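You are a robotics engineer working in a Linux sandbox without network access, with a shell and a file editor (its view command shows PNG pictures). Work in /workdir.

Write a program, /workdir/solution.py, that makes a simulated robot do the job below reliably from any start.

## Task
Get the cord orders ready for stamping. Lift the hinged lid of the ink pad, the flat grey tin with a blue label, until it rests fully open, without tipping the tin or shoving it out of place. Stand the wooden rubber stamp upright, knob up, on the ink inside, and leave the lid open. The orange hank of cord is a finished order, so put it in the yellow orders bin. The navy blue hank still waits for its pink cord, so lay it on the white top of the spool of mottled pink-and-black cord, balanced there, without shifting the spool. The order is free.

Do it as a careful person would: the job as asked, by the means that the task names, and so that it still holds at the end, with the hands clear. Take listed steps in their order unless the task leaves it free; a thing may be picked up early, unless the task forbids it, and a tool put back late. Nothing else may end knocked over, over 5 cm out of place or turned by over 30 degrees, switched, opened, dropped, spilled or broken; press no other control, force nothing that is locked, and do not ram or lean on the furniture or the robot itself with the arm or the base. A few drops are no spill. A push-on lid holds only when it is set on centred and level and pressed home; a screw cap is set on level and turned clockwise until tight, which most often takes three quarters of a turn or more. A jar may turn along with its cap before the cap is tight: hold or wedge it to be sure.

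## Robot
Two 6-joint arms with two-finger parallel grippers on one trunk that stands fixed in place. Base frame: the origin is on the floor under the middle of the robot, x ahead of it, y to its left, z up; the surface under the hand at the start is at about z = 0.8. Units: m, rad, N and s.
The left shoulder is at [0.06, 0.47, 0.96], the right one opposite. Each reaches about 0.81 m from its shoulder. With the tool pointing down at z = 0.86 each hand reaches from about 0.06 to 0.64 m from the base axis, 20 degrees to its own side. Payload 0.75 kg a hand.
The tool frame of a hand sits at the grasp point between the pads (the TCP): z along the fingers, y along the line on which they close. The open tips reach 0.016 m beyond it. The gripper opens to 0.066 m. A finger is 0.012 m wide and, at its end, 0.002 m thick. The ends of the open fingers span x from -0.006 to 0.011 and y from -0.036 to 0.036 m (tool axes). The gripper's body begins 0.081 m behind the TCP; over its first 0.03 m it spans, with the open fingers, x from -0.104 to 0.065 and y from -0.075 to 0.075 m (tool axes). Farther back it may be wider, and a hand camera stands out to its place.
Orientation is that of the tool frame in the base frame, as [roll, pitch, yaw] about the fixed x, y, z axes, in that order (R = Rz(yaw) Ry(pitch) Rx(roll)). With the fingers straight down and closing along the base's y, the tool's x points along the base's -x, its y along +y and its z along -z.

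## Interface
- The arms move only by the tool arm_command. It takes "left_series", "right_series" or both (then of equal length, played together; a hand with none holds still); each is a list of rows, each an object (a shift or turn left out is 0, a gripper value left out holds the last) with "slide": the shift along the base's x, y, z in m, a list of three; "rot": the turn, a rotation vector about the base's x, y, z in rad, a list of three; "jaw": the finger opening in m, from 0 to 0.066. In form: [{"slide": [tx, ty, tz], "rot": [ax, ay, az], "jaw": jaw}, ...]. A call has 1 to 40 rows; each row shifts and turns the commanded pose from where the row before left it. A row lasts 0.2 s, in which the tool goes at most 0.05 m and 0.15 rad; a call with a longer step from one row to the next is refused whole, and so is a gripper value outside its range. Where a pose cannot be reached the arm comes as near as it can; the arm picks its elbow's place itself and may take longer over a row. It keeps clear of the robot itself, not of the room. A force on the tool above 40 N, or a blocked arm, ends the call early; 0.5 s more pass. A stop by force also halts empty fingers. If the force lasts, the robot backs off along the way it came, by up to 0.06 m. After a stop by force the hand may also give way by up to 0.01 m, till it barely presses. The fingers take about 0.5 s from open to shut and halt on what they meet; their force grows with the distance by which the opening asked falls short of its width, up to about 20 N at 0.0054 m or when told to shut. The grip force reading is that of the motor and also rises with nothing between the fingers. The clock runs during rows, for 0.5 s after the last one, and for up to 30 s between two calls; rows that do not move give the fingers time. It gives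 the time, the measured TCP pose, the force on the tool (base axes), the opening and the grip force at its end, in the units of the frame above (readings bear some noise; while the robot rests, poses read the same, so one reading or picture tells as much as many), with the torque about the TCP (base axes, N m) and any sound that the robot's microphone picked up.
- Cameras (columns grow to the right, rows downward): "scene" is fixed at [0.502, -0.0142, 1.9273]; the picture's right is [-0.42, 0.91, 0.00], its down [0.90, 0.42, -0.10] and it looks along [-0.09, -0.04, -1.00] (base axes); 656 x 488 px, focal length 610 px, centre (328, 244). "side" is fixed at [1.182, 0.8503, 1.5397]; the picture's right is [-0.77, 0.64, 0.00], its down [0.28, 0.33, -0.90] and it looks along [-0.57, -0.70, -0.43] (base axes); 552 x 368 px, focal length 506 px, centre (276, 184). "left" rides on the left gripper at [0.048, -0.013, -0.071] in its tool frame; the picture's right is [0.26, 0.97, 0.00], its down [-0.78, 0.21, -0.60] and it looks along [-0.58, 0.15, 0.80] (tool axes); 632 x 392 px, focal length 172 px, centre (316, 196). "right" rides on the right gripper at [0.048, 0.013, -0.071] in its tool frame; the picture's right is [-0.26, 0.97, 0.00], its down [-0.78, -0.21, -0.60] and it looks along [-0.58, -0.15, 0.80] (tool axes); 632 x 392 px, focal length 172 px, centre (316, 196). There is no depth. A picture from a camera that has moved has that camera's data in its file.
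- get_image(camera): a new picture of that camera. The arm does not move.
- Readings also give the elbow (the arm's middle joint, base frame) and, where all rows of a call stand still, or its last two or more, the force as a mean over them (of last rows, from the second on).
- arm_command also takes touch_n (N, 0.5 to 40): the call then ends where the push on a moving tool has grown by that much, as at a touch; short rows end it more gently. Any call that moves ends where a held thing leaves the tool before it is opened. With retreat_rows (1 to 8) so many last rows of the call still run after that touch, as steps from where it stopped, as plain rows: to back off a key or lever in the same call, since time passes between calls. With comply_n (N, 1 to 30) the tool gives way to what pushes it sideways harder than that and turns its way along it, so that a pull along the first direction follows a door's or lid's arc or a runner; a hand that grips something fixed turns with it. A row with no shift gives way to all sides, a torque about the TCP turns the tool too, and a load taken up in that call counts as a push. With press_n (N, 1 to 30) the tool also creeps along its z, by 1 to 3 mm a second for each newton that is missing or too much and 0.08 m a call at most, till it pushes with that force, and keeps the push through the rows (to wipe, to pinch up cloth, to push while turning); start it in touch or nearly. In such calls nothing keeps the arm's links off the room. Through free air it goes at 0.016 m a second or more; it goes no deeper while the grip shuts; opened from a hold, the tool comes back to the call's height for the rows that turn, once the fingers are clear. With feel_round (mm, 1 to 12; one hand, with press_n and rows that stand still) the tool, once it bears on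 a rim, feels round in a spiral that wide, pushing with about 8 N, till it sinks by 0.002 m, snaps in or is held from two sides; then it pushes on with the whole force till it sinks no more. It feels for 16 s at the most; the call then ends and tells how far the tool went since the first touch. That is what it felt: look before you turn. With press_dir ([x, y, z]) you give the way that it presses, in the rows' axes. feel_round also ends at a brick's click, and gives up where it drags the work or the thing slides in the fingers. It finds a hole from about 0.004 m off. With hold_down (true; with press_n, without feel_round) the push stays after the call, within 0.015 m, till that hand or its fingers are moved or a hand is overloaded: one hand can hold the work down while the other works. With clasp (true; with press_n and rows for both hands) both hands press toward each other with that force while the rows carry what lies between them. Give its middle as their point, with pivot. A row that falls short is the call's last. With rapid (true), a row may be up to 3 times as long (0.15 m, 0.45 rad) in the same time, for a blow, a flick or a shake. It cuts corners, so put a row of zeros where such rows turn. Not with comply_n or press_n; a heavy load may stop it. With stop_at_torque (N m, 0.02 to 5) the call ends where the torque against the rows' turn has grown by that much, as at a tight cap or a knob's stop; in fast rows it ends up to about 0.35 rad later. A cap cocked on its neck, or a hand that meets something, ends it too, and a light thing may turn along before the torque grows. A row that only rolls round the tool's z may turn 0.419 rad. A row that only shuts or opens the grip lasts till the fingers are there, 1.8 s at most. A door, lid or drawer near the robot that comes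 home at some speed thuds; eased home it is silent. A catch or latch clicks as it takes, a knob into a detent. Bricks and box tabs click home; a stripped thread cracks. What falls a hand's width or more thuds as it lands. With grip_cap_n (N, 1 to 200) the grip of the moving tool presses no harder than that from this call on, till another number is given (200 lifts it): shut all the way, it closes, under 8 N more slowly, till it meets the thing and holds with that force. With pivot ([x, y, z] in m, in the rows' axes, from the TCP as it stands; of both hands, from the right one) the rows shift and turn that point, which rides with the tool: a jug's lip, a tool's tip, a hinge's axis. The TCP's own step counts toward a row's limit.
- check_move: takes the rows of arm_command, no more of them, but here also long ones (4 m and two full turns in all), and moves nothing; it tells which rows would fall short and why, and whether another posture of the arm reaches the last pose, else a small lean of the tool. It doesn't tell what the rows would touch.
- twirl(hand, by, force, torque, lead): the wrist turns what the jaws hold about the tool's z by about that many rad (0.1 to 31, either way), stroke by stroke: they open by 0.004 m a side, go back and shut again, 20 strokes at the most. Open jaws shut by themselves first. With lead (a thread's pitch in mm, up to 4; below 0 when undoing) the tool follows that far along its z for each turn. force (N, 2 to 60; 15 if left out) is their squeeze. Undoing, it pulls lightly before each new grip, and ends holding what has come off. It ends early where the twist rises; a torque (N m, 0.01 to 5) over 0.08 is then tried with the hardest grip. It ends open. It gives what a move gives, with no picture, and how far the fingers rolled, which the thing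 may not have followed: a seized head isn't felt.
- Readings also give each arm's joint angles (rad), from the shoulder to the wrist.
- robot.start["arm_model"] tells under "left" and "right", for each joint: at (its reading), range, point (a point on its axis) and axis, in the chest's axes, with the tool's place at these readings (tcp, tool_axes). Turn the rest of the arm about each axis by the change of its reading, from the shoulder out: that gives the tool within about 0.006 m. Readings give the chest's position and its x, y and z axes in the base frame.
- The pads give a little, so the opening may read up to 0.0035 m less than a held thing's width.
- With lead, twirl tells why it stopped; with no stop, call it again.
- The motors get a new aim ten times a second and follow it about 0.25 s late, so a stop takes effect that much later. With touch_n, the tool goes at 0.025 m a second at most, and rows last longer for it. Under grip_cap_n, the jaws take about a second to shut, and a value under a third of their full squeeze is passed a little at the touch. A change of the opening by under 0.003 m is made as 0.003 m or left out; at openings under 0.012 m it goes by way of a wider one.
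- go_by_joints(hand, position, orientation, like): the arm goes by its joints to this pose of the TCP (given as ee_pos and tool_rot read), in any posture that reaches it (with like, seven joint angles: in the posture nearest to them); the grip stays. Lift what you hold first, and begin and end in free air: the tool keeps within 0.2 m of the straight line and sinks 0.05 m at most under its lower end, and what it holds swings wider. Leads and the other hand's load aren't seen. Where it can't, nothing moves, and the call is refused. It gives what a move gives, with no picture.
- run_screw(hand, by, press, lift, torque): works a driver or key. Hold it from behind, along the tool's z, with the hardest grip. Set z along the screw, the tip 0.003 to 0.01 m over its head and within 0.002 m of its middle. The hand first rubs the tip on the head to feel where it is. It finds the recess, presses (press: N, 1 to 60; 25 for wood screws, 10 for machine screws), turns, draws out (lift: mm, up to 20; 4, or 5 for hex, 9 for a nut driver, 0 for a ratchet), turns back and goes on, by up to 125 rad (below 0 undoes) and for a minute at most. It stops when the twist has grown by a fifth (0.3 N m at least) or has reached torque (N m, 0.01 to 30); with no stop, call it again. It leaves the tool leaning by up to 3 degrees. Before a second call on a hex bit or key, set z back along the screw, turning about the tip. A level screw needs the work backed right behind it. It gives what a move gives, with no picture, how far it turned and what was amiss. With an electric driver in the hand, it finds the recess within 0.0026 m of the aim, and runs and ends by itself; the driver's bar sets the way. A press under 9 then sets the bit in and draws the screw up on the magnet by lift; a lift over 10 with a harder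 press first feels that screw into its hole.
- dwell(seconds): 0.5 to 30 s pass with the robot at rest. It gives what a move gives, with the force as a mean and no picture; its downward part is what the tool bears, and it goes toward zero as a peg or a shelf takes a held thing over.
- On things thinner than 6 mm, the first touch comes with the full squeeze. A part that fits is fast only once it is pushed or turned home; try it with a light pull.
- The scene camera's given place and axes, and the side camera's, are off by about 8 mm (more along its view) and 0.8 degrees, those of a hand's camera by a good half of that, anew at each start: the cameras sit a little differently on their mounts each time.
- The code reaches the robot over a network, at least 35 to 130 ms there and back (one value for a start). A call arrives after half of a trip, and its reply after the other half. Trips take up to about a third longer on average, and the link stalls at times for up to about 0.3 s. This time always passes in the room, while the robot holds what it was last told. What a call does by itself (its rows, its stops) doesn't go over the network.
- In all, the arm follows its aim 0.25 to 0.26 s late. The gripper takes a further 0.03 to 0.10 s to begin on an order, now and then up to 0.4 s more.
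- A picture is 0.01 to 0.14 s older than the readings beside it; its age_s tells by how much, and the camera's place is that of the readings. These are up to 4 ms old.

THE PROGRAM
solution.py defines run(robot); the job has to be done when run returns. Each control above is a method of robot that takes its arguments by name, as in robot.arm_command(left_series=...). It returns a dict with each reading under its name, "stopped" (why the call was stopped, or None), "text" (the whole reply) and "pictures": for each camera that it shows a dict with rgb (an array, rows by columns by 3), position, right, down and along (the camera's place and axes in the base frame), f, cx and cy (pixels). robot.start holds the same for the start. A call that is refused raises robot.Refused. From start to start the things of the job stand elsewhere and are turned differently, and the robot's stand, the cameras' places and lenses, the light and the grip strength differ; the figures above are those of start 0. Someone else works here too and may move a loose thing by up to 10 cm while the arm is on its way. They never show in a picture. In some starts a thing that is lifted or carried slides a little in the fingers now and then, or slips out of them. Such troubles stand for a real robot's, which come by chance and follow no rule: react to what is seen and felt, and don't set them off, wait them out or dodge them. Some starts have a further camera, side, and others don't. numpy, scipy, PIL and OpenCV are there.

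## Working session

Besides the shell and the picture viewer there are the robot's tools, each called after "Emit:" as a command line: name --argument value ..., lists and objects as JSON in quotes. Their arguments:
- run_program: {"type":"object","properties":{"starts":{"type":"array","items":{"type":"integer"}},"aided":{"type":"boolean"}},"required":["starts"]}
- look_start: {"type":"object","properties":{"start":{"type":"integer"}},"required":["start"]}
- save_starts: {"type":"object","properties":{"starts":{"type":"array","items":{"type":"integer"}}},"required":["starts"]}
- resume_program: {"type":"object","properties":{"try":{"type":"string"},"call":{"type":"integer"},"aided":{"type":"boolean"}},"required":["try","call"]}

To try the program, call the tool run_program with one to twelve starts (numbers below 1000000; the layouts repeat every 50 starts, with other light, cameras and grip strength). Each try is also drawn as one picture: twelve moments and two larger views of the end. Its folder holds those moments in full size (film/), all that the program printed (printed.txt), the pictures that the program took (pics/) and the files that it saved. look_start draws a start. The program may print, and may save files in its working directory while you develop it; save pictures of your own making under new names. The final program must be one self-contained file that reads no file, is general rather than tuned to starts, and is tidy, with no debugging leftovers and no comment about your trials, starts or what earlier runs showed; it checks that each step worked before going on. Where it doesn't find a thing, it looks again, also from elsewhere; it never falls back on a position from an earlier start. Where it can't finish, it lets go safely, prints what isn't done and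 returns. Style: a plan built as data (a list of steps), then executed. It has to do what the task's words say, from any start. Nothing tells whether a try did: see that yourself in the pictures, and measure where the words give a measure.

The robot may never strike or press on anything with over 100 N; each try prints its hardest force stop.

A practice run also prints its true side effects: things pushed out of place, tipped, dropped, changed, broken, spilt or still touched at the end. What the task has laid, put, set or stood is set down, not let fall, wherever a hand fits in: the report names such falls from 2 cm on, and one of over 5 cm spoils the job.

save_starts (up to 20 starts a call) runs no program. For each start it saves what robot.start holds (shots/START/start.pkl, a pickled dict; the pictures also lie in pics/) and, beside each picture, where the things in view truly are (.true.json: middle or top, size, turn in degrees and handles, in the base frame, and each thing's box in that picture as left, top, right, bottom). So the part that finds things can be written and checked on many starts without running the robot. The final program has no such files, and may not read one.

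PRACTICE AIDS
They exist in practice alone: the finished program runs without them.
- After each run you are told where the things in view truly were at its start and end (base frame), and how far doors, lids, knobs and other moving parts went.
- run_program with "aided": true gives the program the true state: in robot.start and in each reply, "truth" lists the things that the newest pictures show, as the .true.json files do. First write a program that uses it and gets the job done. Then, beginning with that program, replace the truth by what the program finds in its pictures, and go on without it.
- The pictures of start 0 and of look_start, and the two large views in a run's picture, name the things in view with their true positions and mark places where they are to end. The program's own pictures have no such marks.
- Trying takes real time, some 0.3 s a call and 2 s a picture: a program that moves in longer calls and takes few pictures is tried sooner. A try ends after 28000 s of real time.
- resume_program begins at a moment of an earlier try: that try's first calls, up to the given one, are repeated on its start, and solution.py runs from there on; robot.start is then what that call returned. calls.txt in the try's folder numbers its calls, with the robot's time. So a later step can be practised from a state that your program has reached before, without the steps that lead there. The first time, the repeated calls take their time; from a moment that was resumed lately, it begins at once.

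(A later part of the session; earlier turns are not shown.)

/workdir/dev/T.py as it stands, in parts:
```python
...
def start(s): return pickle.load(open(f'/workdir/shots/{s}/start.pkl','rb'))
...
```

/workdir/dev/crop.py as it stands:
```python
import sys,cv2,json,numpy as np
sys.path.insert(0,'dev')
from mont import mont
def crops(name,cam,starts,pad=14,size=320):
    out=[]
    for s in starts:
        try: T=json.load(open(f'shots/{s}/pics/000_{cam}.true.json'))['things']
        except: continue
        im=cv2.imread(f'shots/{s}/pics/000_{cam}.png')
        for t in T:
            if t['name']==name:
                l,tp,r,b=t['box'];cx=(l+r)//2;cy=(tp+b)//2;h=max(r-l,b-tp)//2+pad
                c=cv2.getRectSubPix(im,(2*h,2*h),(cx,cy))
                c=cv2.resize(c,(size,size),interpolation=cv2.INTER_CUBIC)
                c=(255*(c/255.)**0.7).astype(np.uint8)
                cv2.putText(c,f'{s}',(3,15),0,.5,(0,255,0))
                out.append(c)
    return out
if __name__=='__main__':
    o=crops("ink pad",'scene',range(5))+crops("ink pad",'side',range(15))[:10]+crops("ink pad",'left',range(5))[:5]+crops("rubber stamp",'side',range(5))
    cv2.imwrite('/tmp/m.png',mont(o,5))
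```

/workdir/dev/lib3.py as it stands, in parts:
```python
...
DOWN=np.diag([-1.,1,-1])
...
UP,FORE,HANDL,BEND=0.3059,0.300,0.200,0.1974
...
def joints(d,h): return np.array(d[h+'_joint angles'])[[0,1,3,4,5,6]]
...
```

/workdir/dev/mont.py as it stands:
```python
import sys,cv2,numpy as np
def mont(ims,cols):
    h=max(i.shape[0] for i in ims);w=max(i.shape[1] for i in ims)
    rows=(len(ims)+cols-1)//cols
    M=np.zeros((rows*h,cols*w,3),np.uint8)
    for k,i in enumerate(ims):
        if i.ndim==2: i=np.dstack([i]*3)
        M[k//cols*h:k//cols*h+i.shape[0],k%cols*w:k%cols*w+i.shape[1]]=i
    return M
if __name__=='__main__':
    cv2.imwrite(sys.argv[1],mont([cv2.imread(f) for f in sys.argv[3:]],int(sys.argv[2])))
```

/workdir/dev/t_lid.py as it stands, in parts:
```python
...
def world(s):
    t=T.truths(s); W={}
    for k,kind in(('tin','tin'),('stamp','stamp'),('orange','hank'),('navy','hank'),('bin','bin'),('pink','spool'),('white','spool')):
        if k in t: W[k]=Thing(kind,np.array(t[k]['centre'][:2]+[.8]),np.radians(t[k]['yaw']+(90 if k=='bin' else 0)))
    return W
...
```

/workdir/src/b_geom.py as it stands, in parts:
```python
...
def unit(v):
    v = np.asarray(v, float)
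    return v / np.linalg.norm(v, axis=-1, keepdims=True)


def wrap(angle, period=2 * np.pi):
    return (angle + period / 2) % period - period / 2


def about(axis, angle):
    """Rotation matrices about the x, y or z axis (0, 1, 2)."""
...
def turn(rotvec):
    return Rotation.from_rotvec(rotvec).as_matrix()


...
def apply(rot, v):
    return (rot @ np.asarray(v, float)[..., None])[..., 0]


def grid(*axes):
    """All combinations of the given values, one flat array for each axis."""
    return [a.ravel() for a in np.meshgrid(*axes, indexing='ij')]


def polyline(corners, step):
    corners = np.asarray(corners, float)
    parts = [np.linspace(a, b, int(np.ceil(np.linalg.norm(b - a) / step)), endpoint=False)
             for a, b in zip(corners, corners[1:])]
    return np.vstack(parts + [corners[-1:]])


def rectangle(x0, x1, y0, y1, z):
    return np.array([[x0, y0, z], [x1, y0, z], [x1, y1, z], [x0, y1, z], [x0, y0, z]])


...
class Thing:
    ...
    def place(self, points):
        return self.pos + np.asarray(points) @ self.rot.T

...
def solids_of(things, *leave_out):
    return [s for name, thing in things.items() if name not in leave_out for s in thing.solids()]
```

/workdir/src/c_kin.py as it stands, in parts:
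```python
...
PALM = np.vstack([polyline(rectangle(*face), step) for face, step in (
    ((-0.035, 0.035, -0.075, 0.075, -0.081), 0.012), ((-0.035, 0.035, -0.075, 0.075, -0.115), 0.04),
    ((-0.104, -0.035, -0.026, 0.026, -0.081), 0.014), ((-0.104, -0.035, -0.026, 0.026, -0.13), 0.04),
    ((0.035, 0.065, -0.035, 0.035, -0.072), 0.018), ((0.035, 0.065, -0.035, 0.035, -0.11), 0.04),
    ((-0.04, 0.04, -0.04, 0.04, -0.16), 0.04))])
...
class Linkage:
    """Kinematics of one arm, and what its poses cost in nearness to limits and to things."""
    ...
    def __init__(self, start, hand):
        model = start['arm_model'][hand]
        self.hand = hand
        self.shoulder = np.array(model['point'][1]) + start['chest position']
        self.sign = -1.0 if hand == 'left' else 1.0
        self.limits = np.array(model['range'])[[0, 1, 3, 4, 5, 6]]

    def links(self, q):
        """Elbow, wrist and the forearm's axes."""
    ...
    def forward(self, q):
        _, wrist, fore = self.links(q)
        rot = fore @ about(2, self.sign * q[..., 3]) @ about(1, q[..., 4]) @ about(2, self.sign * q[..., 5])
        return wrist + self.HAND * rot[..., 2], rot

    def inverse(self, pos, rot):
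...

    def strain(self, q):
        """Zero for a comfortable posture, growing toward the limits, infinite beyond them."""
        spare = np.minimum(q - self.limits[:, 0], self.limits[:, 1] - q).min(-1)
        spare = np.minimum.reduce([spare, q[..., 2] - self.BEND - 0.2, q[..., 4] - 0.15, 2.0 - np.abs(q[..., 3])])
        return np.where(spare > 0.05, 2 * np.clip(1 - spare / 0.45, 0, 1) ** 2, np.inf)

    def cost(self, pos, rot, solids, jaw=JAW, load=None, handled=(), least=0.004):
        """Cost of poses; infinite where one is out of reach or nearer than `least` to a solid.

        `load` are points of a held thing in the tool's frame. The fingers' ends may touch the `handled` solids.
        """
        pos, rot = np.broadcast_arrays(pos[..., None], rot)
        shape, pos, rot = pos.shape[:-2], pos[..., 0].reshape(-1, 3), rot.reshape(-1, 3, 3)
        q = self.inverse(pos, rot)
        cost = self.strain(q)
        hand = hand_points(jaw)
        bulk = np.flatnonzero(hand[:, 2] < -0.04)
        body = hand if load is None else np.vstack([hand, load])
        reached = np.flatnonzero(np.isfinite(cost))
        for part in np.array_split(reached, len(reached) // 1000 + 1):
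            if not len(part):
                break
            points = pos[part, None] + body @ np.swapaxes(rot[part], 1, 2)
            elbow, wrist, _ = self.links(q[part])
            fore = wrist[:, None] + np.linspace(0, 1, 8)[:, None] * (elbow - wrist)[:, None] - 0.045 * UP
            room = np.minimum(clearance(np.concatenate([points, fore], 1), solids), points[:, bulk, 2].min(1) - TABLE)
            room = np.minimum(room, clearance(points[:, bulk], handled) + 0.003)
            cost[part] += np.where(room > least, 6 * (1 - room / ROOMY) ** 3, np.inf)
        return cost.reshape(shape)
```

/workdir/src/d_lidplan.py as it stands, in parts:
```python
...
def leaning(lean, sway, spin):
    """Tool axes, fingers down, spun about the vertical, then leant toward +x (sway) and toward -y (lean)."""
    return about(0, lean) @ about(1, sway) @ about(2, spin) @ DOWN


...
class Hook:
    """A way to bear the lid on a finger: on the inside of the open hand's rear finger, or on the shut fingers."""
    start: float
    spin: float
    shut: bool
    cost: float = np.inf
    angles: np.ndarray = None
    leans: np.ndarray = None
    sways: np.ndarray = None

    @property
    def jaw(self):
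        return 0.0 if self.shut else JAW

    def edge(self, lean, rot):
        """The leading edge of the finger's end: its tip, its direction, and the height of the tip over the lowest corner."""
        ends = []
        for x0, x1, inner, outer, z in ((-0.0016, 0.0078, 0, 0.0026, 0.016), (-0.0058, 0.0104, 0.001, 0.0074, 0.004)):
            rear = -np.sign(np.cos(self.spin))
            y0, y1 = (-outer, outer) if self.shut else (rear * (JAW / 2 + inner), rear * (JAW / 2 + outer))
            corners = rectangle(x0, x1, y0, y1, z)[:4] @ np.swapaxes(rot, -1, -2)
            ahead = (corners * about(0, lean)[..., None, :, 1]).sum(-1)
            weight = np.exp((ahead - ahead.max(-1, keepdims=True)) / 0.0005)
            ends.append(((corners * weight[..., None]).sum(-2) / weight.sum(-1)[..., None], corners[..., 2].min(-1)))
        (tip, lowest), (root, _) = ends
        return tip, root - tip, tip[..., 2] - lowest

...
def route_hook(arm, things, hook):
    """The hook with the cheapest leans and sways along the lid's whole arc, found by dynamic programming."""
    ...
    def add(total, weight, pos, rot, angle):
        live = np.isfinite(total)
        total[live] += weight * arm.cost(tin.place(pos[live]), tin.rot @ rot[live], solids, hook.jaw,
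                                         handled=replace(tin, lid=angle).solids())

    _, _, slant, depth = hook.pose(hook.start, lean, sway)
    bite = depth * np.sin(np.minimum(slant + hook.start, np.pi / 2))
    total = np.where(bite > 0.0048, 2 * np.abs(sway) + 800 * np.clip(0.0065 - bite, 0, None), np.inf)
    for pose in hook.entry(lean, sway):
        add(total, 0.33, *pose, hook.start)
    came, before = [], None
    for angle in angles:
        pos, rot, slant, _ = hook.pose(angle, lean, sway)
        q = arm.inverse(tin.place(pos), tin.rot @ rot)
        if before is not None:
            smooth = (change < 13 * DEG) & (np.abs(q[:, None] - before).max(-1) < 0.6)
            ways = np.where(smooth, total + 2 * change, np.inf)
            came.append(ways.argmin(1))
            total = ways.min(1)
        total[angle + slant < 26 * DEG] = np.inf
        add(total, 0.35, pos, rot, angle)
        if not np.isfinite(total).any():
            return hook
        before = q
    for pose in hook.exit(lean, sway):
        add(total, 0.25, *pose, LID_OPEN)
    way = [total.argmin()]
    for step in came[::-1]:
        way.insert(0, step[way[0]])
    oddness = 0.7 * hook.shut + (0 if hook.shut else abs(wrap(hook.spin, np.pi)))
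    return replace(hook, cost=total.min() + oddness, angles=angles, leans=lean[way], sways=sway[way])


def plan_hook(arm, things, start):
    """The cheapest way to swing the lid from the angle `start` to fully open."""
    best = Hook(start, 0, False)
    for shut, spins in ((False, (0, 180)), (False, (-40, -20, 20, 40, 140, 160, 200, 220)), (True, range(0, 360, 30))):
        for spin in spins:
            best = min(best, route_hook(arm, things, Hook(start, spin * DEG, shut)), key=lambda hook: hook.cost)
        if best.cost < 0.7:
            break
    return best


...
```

```bash
cd /workdir/src; python3 - <<'EOF'
s=open('d_lidplan.py').read()
s=s.replace('''    """A way to bear the lid on a finger: on the inside of the open hand's rear finger, or on the shut fingers."""
    start: float
    spin: float
    shut: bool
''','''    """A way to bear the lid, from the angle `start` on, on the inside of the open hand's rear finger."""
    start: float
    spin: float
''').replace('''    @property
    def jaw(self):
        return 0.0 if self.shut else JAW

''','').replace('''            rear = -np.sign(np.cos(self.spin))
            y0, y1 = (-outer, outer) if self.shut else (rear * (JAW / 2 + inner), rear * (JAW / 2 + outer))
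''','''            y0, y1 = -np.sign(np.cos(self.spin)) * (JAW / 2 + np.array([inner, outer]))
''').replace("solids, hook.jaw,\n","solids,\n").replace('''    oddness = 0.7 * hook.shut + (0 if hook.shut else abs(wrap(hook.spin, np.pi)))
    return replace(hook, cost=total.min() + oddness,''','''    return replace(hook, cost=total.min() + abs(wrap(hook.spin, np.pi)),''').replace('''    best = Hook(start, 0, False)
    for shut, spins in ((False, (0, 180)), (False, (-40, -20, 20, 40, 140, 160, 200, 220)), (True, range(0, 360, 30))):
        for spin in spins:
            best = min(best, route_hook(arm, things, Hook(start, spin * DEG, shut)), key=lambda hook: hook.cost)
        if best.cost < 0.7:
            break
    return best
''','''    spins = np.add.outer([0, 180], [0, -20, 20, -40, 40]).ravel() * DEG
    return min((route_hook(arm, things, Hook(start, spin)) for spin in spins), key=lambda hook: hook.cost)
''')
open('d_lidplan.py','w').write(s)
s=open('c_kin.py').read()
s=s.replace('''        self.limits = np.array(model['range'])[[0, 1, 3, 4, 5, 6]]
''','''        self.limits = np.array(model['range'])[[0, 1, 3, 4, 5, 6]]
        self.rise, self.twist = 0.0, np.zeros(3)
''').replace('''    def strain(self, q):''','''    def joints(self, pos, rot):
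        """Joint readings at which the tool truly has this pose, given how far it was seen to be off its reading."""
        return self.inverse(pos - self.rise * UP, turn(-self.twist) @ rot)

    def tool(self, q):
        pos, rot = self.forward(q)
        return pos + self.rise * UP, turn(self.twist) @ rot

    def strain(self, q):''').replace("        q = self.inverse(pos, rot)\n        cost","        q = self.joints(pos, rot)\n        cost")
open('c_kin.py','w').write(s)
EOF
sed -i 's/q = arm.inverse(tin.place/q = arm.joints(tin.place/' d_lidplan.py
cat > e_carryplan.py <<'EOF'
# ---------------------------------------------------------------- planning: taking and putting

GRIP_POINT = np.array([0.002, 0.0, -0.004])


@dataclass
class Poses:
    """Candidate poses, each with a cost of its own."""
    pos: np.ndarray
    rot: np.ndarray
    cost: np.ndarray

    def __getitem__(self, index):
        return Poses(self.pos[index], self.rot[index], self.cost[index])


def hank_grasps():
    """Tool poses in a hank's frame: astride its middle, leaning along it, the tips just off the table."""
    spin, tilt, side, shift = grid([0, np.pi], np.arange(-50, 51, 10) * DEG, np.array([0, -10, 10]) * DEG, [0, -0.012, 0.012])
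    rot = leaning(side, tilt, spin)
    tips = rectangle(-0.0016, 0.0078, -0.016, 0.016, 0.016) @ np.swapaxes(rot, 1, 2)
    height = 0.003 - tips[..., 2].min(1)
    middle = apply(rot, [0.002, 0, 0]) + height[:, None] * UP
    touch = middle + rot[..., 2] * ((HANK_RADIUS - middle[:, 2]) / rot[:, 2, 2])[:, None]
    pos = np.stack([shift - touch[:, 0], -touch[:, 1], height], 1)
    return Poses(pos, rot, 1.2 * tilt ** 2 + 5 * np.abs(side) + 50 * np.abs(shift))


def stamp_grasps():
    """Tool poses in the stamp's frame: round the thickest part of its knob."""
    spin, tilt = grid(np.arange(0, 360, 15) * DEG, np.arange(-50, 31, 10) * DEG)
    rot = about(2, spin) @ about(1, tilt) @ DOWN
    return Poses(KNOB_HEIGHT * UP - apply(rot, GRIP_POINT), rot, 2 * tilt ** 2)


def shape_points(kind):
    if kind == 'stamp':
        x, y, z = STAMP_BLOCK
        return np.vstack([polyline(rectangle(-x, x, -y, y, h), 0.012) for h in (0, z)])
    x, angle = grid(np.linspace(-HANK_HALF, HANK_HALF, 9), np.arange(0, 360, 60) * DEG)
    return np.stack([x, HANK_RADIUS * np.sin(angle), HANK_RADIUS * (1 - np.cos(angle))], 1)


def places_in_bin(bin_):
    """Poses for a hank along the bin; those that leave it higher over the floor cost more."""
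    yaw, x, y, roll, pitch, gap = grid(np.add.outer([0, 180], [0, -20, 20]).ravel() * DEG, [0, -0.025, 0.025], [0, -0.014, 0.014],
                                       np.array([0, -15, 15, -28, 28]) * DEG, np.array([0, -12, 12]) * DEG, [0, 0.008, 0.016])
    rot = about(2, yaw) @ about(1, pitch) @ about(0, roll)
    middle = np.stack([x, y, BIN_FLOOR + gap + HANK_RADIUS + 0.055 * np.abs(pitch)], 1)
    return Poses(bin_.place(middle - HANK_RADIUS * rot[..., 2]), bin_.rot @ rot, 150 * gap + 4 * np.abs(pitch) + roll ** 2)


def places_on_spool(spool):
    yaw = np.arange(0, 360, 10) * DEG
    return Poses(np.tile(spool.place(SPOOL_TOP * UP), (len(yaw), 1)), about(2, yaw), np.zeros(len(yaw)))


def places_on_ink(tin):
    yaw = np.add.outer([0, 180], [0, -10, 10]).ravel() * DEG
    return Poses(np.tile(tin.place(PAD_MIDDLE), (len(yaw), 1)), tin.rot @ about(2, yaw), 4 * np.abs(wrap(yaw, np.pi)))


def over(pos, rot, height):
    """The place from which the tool comes down on a pose: above it, and drawn back if it leans."""
    return pos + height * UP - 0.04 * (rot[..., 2] * [1, 1, 0])


@dataclass
class Carry:
    """One arm's grasp of a thing (tool in the thing's frame) and the tool's pose for putting it down."""
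    cost: float = np.inf
    arm: Linkage = None
    grasp: Poses = None
    put: Poses = None
    load: np.ndarray = None


def held_points(kind, grasp):
    return (shape_points(kind) - grasp.pos) @ grasp.rot


def plan_put(arm, things, name, grasp, goal):
    """The best of the goal's places for a thing held by this grasp."""
    places = goal.places(things)
    pos, rot = places.pos + apply(places.rot, grasp.pos), places.rot @ grasp.rot
    load = held_points(things[name].kind, grasp)
    beside, everything = solids_of(things, name, goal.support), solids_of(things, name)
    under = things[goal.support].solids() if goal.support else ()
    cost = places.cost.copy()
    for weight, spot, solids, held in ((0.4, over(pos, rot, goal.hover), everything, load), (0.6, pos, beside, load),
                                       (0.3, pos + 0.4 * goal.hover * UP, beside, None)):
        live = np.isfinite(cost)
        cost[live] += weight * arm.cost(spot[live], rot[live], solids, goal.jaw, held, under)
    best = cost.argmin()
    return Poses(pos[best], rot[best], cost[best]), load


def plan_carry(arm, things, name, goal):
    """The best pair of grasp and place for this arm."""
    thing = things[name]
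    grasps = stamp_grasps() if thing.kind == 'stamp' else hank_grasps()
    pos, rot = thing.place(grasps.pos), thing.rot @ grasps.rot
    for weight, spot in ((0.6, pos), (0.3, pos + 0.03 * UP), (0.2, over(pos, rot, PICK_HOVER))):
        grasps.cost += weight * arm.cost(spot, rot, solids_of(things, name), PICK_JAW, handled=thing.solids())
    best = Carry()
    for tried, index in enumerate(np.argsort(grasps.cost)):
        if grasps.cost[index] >= best.cost or (tried >= goal.patience and best.arm):
            break
        put, load = plan_put(arm, things, name, grasps[index], goal)
        swing = np.abs(arm.joints(put.pos, put.rot) - arm.joints(pos[index], rot[index]))[3:].sum()
        cost = grasps.cost[index] + put.cost + 0.1 * swing
        if cost < best.cost:
            best = Carry(cost, arm, grasps[index], put, load)
    return best


@dataclass
class Goal:
    """Where a thing is to go: its candidate poses, what it comes to rest on, and how the hand gets there."""
    target: str
    places: callable
    support: str = None
    hover: float = 0.045
    jaw: float = 0.056
    patience: int = 250


PICK_HOVER, PICK_JAW = 0.075, 0.06
IN_BIN = Goal('bin', lambda things: places_in_bin(things['bin']), hover=0.14, jaw=0.044, patience=10)
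ON_SPOOL = Goal('pink', lambda things: places_on_spool(things['pink']), 'pink')
ON_INK = Goal('tin', lambda things: places_on_ink(things['tin']), 'tin', jaw=0.05)


EOF
cd ..; cat > dev/t_carry.py <<'EOF'
import sys,time; sys.path.insert(0,'dev'); import T
exec(''.join(open(f'src/{f}.py').read() for f in('a_head','b_geom','c_kin','d_lidplan','e_carryplan')))
exec(open('dev/t_lid.py').read().split("if __name__")[0].split('\n',2)[2])
tl=lambda R:'%d%s'%(round(np.arccos(-R[2,2])/DEG),'+' if R[2,0]<0 else '-')
for s in range(35):
    W=world(s); d=T.start(s); A=[Linkage(d,h) for h in HANDS]; t0=time.time(); o=[]
    for name,goal in(('orange',IN_BIN),('navy',ON_SPOOL),('stamp',ON_INK)):
        if name=='stamp': W['tin'].lid=LID_OPEN
        c=min((plan_carry(a,W,name,goal) for a in A),key=lambda c:c.cost)
        if c.arm:
            Rt=c.put.rot@c.grasp.rot.T; pt=c.put.pos-Rt@c.grasp.pos
            o.append('%s %.1f %s>%s'%(c.arm.hand[0],c.cost,tl(c.grasp.rot),tl(c.put.rot))+(' h%d'%((pt[2]+HANK_RADIUS*(Rt[2,2]-1)-.807)*1e3) if name=='orange' else ''))
            if name=='navy': W[name]=Thing('hank',pt,np.arctan2(Rt[1,0],Rt[0,0]))
        else: o.append('INF')
        if name=='orange': W.pop(name)
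    print(s,' | '.join(o),round(time.time()-t0,1))
EOF
python3 dev/t_carry.py
```

```text
0 INF | l 1.9 40+>40+ | l 0.1 0->0- 4.9
1 INF | l 1.9 50+>50+ | l 0.0 0->0- 1.6
2 INF | l 0.5 20+>20+ | l 0.0 0->0- 9.7
3 INF | l 1.7 40+>40+ | l 0.1 0->0- 6.4
4 INF | l 2.6 50+>50+ | l 0.1 10->10- 11.6
5 INF | l 1.7 50+>50+ | l 0.6 30->30- 16.4
6 INF | l 1.0 40+>40+ | l 1.6 20+>20+ 7.9
7 INF | l 0.9 40+>40+ | l 0.1 10+>10+ 1.0
8 INF | l 0.7 20+>20+ | l 0.1 10+>10+ 11.0
9 INF | l 0.9 20+>20+ | l 0.1 0->0- 9.9
10 INF | l 1.6 30->30- | l 0.2 10+>10+ 6.5
11 INF | l 1.2 40+>40+ | l 0.1 0->0- 17.6
12 INF | l 0.5 30->30- | l 0.1 0->0- 7.8
13 INF | l 0.7 30+>30+ | l 0.1 0->0- 17.9
14 INF | l 0.7 30->30- | l 0.3 10+>10+ 9.2
15 INF | l 1.3 40+>40+ | l 0.4 20+>20+ 10.1
16 INF | l 1.7 40+>40+ | l 0.2 10->10- 16.4
17 INF | l 1.4 30->30- | l 0.1 0->0- 3.8
18 INF | l 0.8 30+>30+ | l 0.2 10+>10+ 7.8
19 INF | l 2.7 50+>50+ | l 0.2 10->10- 4.3
20 INF | l 3.2 41+>41+ | l 0.2 10+>10+ 3.9
21 INF | l 0.7 30+>30+ | l 0.4 20->20- 2.1
22 INF | l 0.6 30->30- | l 0.1 0->0- 18.8
23 INF | l 0.5 20+>20+ | l 0.2 0->0- 15.7
24 INF | r 1.8 40+>40+ | l 0.3 10->10- 13.8
25 INF | l 2.2 50+>50+ | r 0.6 20+>20+ 12.8
26 INF | INF | l 2.7 40+>40+ 0.2
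27 INF | l 0.5 20->20- | l 0.8 30+>30+ 9.7
28 INF | l 0.6 30->30- | l 0.1 0->0- 16.3
29 INF | l 1.7 50+>50+ | l 0.2 0->0- 14.5
30 INF | INF | r 0.3 10+>10+ 23.3
31 INF | l 0.7 30+>30+ | l 0.2 0->0- 7.3
32 INF | l 0.5 30->30- | l 0.5 20+>20+ 12.2
33 INF | l 0.5 30->30- | l 0.1 0->0- 0.5
34 INF | l 1.1 30->30- | l 1.1 20+>20+ 2.4
```

```bash
cd /workdir/src; python3 - <<'EOF'
s=open('e_carryplan.py').read()
a=s.index("def places_in_bin"); b=s.index("def places_on_spool")
s=s[:a]+'''def places_in_bin(bin_, grasp):
    """Poses for a hank along the bin, as low as the hand, which is wider than the bin, can bring it."""
    yaw, x, y, roll, pitch = grid(np.add.outer([0, 180], [0, -15, 15]).ravel() * DEG, [0, -0.028, 0.028], [0, -0.008, 0.008],
                                  np.array([0, -10, 10]) * DEG, np.arange(-24, 25, 6) * DEG)
    rot = about(2, yaw) @ about(1, pitch) @ about(0, roll)
    dip = 0.055 * np.abs(pitch)
    pos = np.stack([x, y, BIN_FLOOR + HANK_RADIUS + dip], 1) - HANK_RADIUS * rot[..., 2]
    palm = pos[:, None] + (grasp.pos + PALM @ grasp.rot.T) @ np.swapaxes(rot, 1, 2)
    over_wall = (np.abs(palm[..., :2]) > BIN_HALF - 0.012).any(-1)
    gap = np.maximum(np.where(over_wall, BIN_RIM + 0.0045 - palm[..., 2], 0).max(1), 0)
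    cost = np.where(gap + dip < 0.042, 2.5 * ((gap + dip) / 0.02) ** 2 + 60 * gap + 10 * np.abs(x) + np.abs(roll), np.inf)
    return Poses(bin_.place(pos + gap[:, None] * UP), bin_.rot @ rot, cost)


'''+s[b:]
s=s.replace("def places_on_spool(spool):","def places_on_spool(spool, grasp):").replace("def places_on_ink(tin):","def places_on_ink(tin, grasp):")
s=s.replace("goal.places(things)","goal.places(things[goal.target], grasp)")
s=s.replace("lambda things: places_in_bin(things['bin'])","places_in_bin").replace("lambda things: places_on_spool(things['pink'])","places_on_spool").replace("lambda things: places_on_ink(things['tin'])","places_on_ink")
s=s.replace("[0, -0.012, 0.012])","[0, -0.016, 0.016])").replace("50 * np.abs(shift)","35 * np.abs(shift)").replace("patience=10","patience=30")
s=s.replace('''    return pos + height * UP - 0.04 * (rot[..., 2] * [1, 1, 0])
''','''    return pos + height * UP - 0.04 * (rot[..., 2] * [1, 1, 0])
''')
s=s.replace('''    for weight, spot, solids, held in ((0.4, over(pos, rot, goal.hover), everything, load), (0.6, pos, beside, load),
                                       (0.3, pos + 0.4 * goal.hover * UP, beside, None)):
        live = np.isfinite(cost)
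        cost[live] += weight * arm.cost(spot[live], rot[live], solids, goal.jaw, held, under)
''','''    for weight, spot, solids in ((0.6, pos, beside), (0.3, pos + 0.5 * goal.hover * UP, beside),
                                 (0.3, over(pos, rot, goal.hover), everything)):
        live = np.isfinite(cost)
        axes = rot[live] if solids is beside else arm.within_reach(spot[live], rot[live])
        cost[live] += weight * arm.cost(spot[live], axes, solids, goal.jaw, load, under)
''').replace("hover=0.14","hover=0.125")
s=s.replace("axes = rot[live] if solids is beside else arm","axes = rot[live] if spot is pos else arm")
open('e_carryplan.py','w').write(s)
s=open('c_kin.py').read()
s=s.replace('''    def strain(self, q):''','''    def within_reach(self, pos, rot, reach=0.59):
        """The tool's axes, leant toward the shoulder by as little as keeps the wrist within reach."""
        home = self.shoulder - pos
        far = np.linalg.norm(home, axis=-1)
        widest = np.arccos(np.clip((far ** 2 + self.HAND ** 2 - reach ** 2) / (2 * far * self.HAND), -1, 1))
        excess = np.maximum(np.arccos((-rot[..., 2] * unit(home)).sum(-1)) - widest, 0)
        return turn(unit(np.cross(home, rot[..., 2])) * excess[..., None]) @ rot if excess.size else rot

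    def strain(self, q):''')
open('c_kin.py','w').write(s)
EOF
cd ..; python3 dev/t_carry.py
```

```text
0 INF | l 1.7 40+>40+ | l 0.1 0->0- 1.3
1 INF | l 1.9 50+>50+ | l 0.0 0->0- 0.6
2 INF | l 0.5 20+>20+ | l 0.0 0->0- 3.8
3 INF | l 1.5 40+>40+ | l 0.1 0->0- 1.8
4 INF | l 2.3 50+>50+ | l 0.1 10->10- 3.8
5 INF | l 1.5 40+>40+ | l 0.6 30->30- 3.5
6 INF | l 1.0 40+>40+ | l 1.6 20+>20+ 1.9
7 INF | l 0.9 40+>40+ | l 0.1 10+>10+ 0.3
8 INF | l 0.7 20+>20+ | l 0.1 10+>10+ 2.5
9 INF | l 0.9 20+>20+ | l 0.1 0->0- 2.8
10 INF | l 1.4 30->30- | l 0.2 10+>10+ 1.5
11 INF | l 1.2 40+>40+ | l 0.1 0->0- 4.9
12 INF | l 0.7 30+>30+ | l 0.1 0->0- 2.0
13 INF | l 0.7 30+>30+ | l 0.1 0->0- 6.5
14 INF | l 0.7 30->30- | l 0.6 20+>20+ 2.7
15 INF | l 1.2 40+>40+ | l 0.4 20+>20+ 2.8
16 INF | l 1.5 40+>40+ | l 0.2 10->10- 5.6
17 INF | l 1.2 30->30- | l 0.1 0->0- 1.2
18 INF | l 0.8 30+>30+ | l 0.2 10+>10+ 2.0
19 INF | l 2.6 50+>50+ | l 0.2 10->10- 1.3
20 INF | l 3.1 41+>41+ | l 0.2 10+>10+ 1.2
21 INF | l 0.7 30+>30+ | l 0.4 20->20- 0.8
22 INF | l 0.6 30->30- | l 0.1 0->0- 6.4
23 INF | l 0.5 20+>20+ | l 0.2 0->0- 3.0
24 INF | r 1.8 40+>40+ | l 0.3 10->10- 4.0
25 INF | l 2.2 50+>50+ | r 0.6 20+>20+ 3.1
26 INF | INF | l 2.7 30->30- 0.2
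27 INF | l 0.5 20->20- | l 0.8 30+>30+ 2.8
28 INF | l 0.6 30->30- | l 0.1 0->0- 4.8
29 INF | l 1.7 40+>40+ | l 0.2 0->0- 4.3
30 INF | INF | r 0.3 10+>10+ 5.6
31 INF | l 0.7 30+>30+ | l 0.2 0->0- 1.8
32 INF | l 0.5 30->30- | l 0.5 20+>20+ 3.1
33 INF | l 0.5 30->30- | l 0.1 0->0- 0.2
34 INF | l 1.1 30->30- | l 1.1 20+>20+ 0.8
```

```bash
cd /workdir; sed -i 's/hover=0.125, jaw=0.044/hover=0.125, jaw=0.034/' src/e_carryplan.py; python3 dev/t_carry.py | cut -d'|' -f1 | paste - - - -; python3 - <<'EOF'
import sys,cv2; sys.path.insert(0,'dev')
from crop import crops; from mont import mont
o=crops("order bin",'scene',[1,2,5,6],size=330)+crops("order bin",'side',[1,3,5,9],size=330)
cv2.imwrite('/tmp/m.png',mont(o,4))
EOF
```

```text
0 r 5.6 20+>2+ h17 	1 r 8.8 22+>2+ h17 	2 r 5.2 20+>2+ h17 	3 r 7.5 22+>2+ h17 
4 r 5.1 20+>2+ h17 	5 r 5.5 20+>2+ h17 	6 r 7.9 20+>8+ h23 	7 r 9.0 41+>16+ h23 
8 r 11.4 0->18+ h31 	9 r 7.2 20->2- h20 	10 r 8.9 30->6- h27 	11 r 5.3 20+>2+ h17 
12 r 8.5 30->6- h27 	13 r 5.0 20+>2+ h17 	14 r 5.9 20+>2+ h17 	15 r 5.8 20+>2+ h17 
16 r 5.0 20+>2+ h17 	17 r 8.1 22->2- h17 	18 r 6.8 10+>2- h19 	19 r 5.6 20+>2+ h17 
20 r 6.7 22+>2+ h17 	21 r 7.1 22+>2+ h17 	22 r 5.0 20+>2+ h17 	23 r 7.7 20->4+ h24 
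24 r 5.1 20+>2+ h17 	25 r 5.6 20+>2+ h17 	26 INF 	27 r 5.1 20+>2+ h17 
28 r 5.0 20+>2+ h17 	29 r 5.0 20+>2+ h17 	30 r 5.1 20+>2+ h17 	31 r 5.7 20+>2+ h17 
32 r 5.4 20+>2+ h17 	33 INF 	34 r 5.8 20+>2+ h17 	
```

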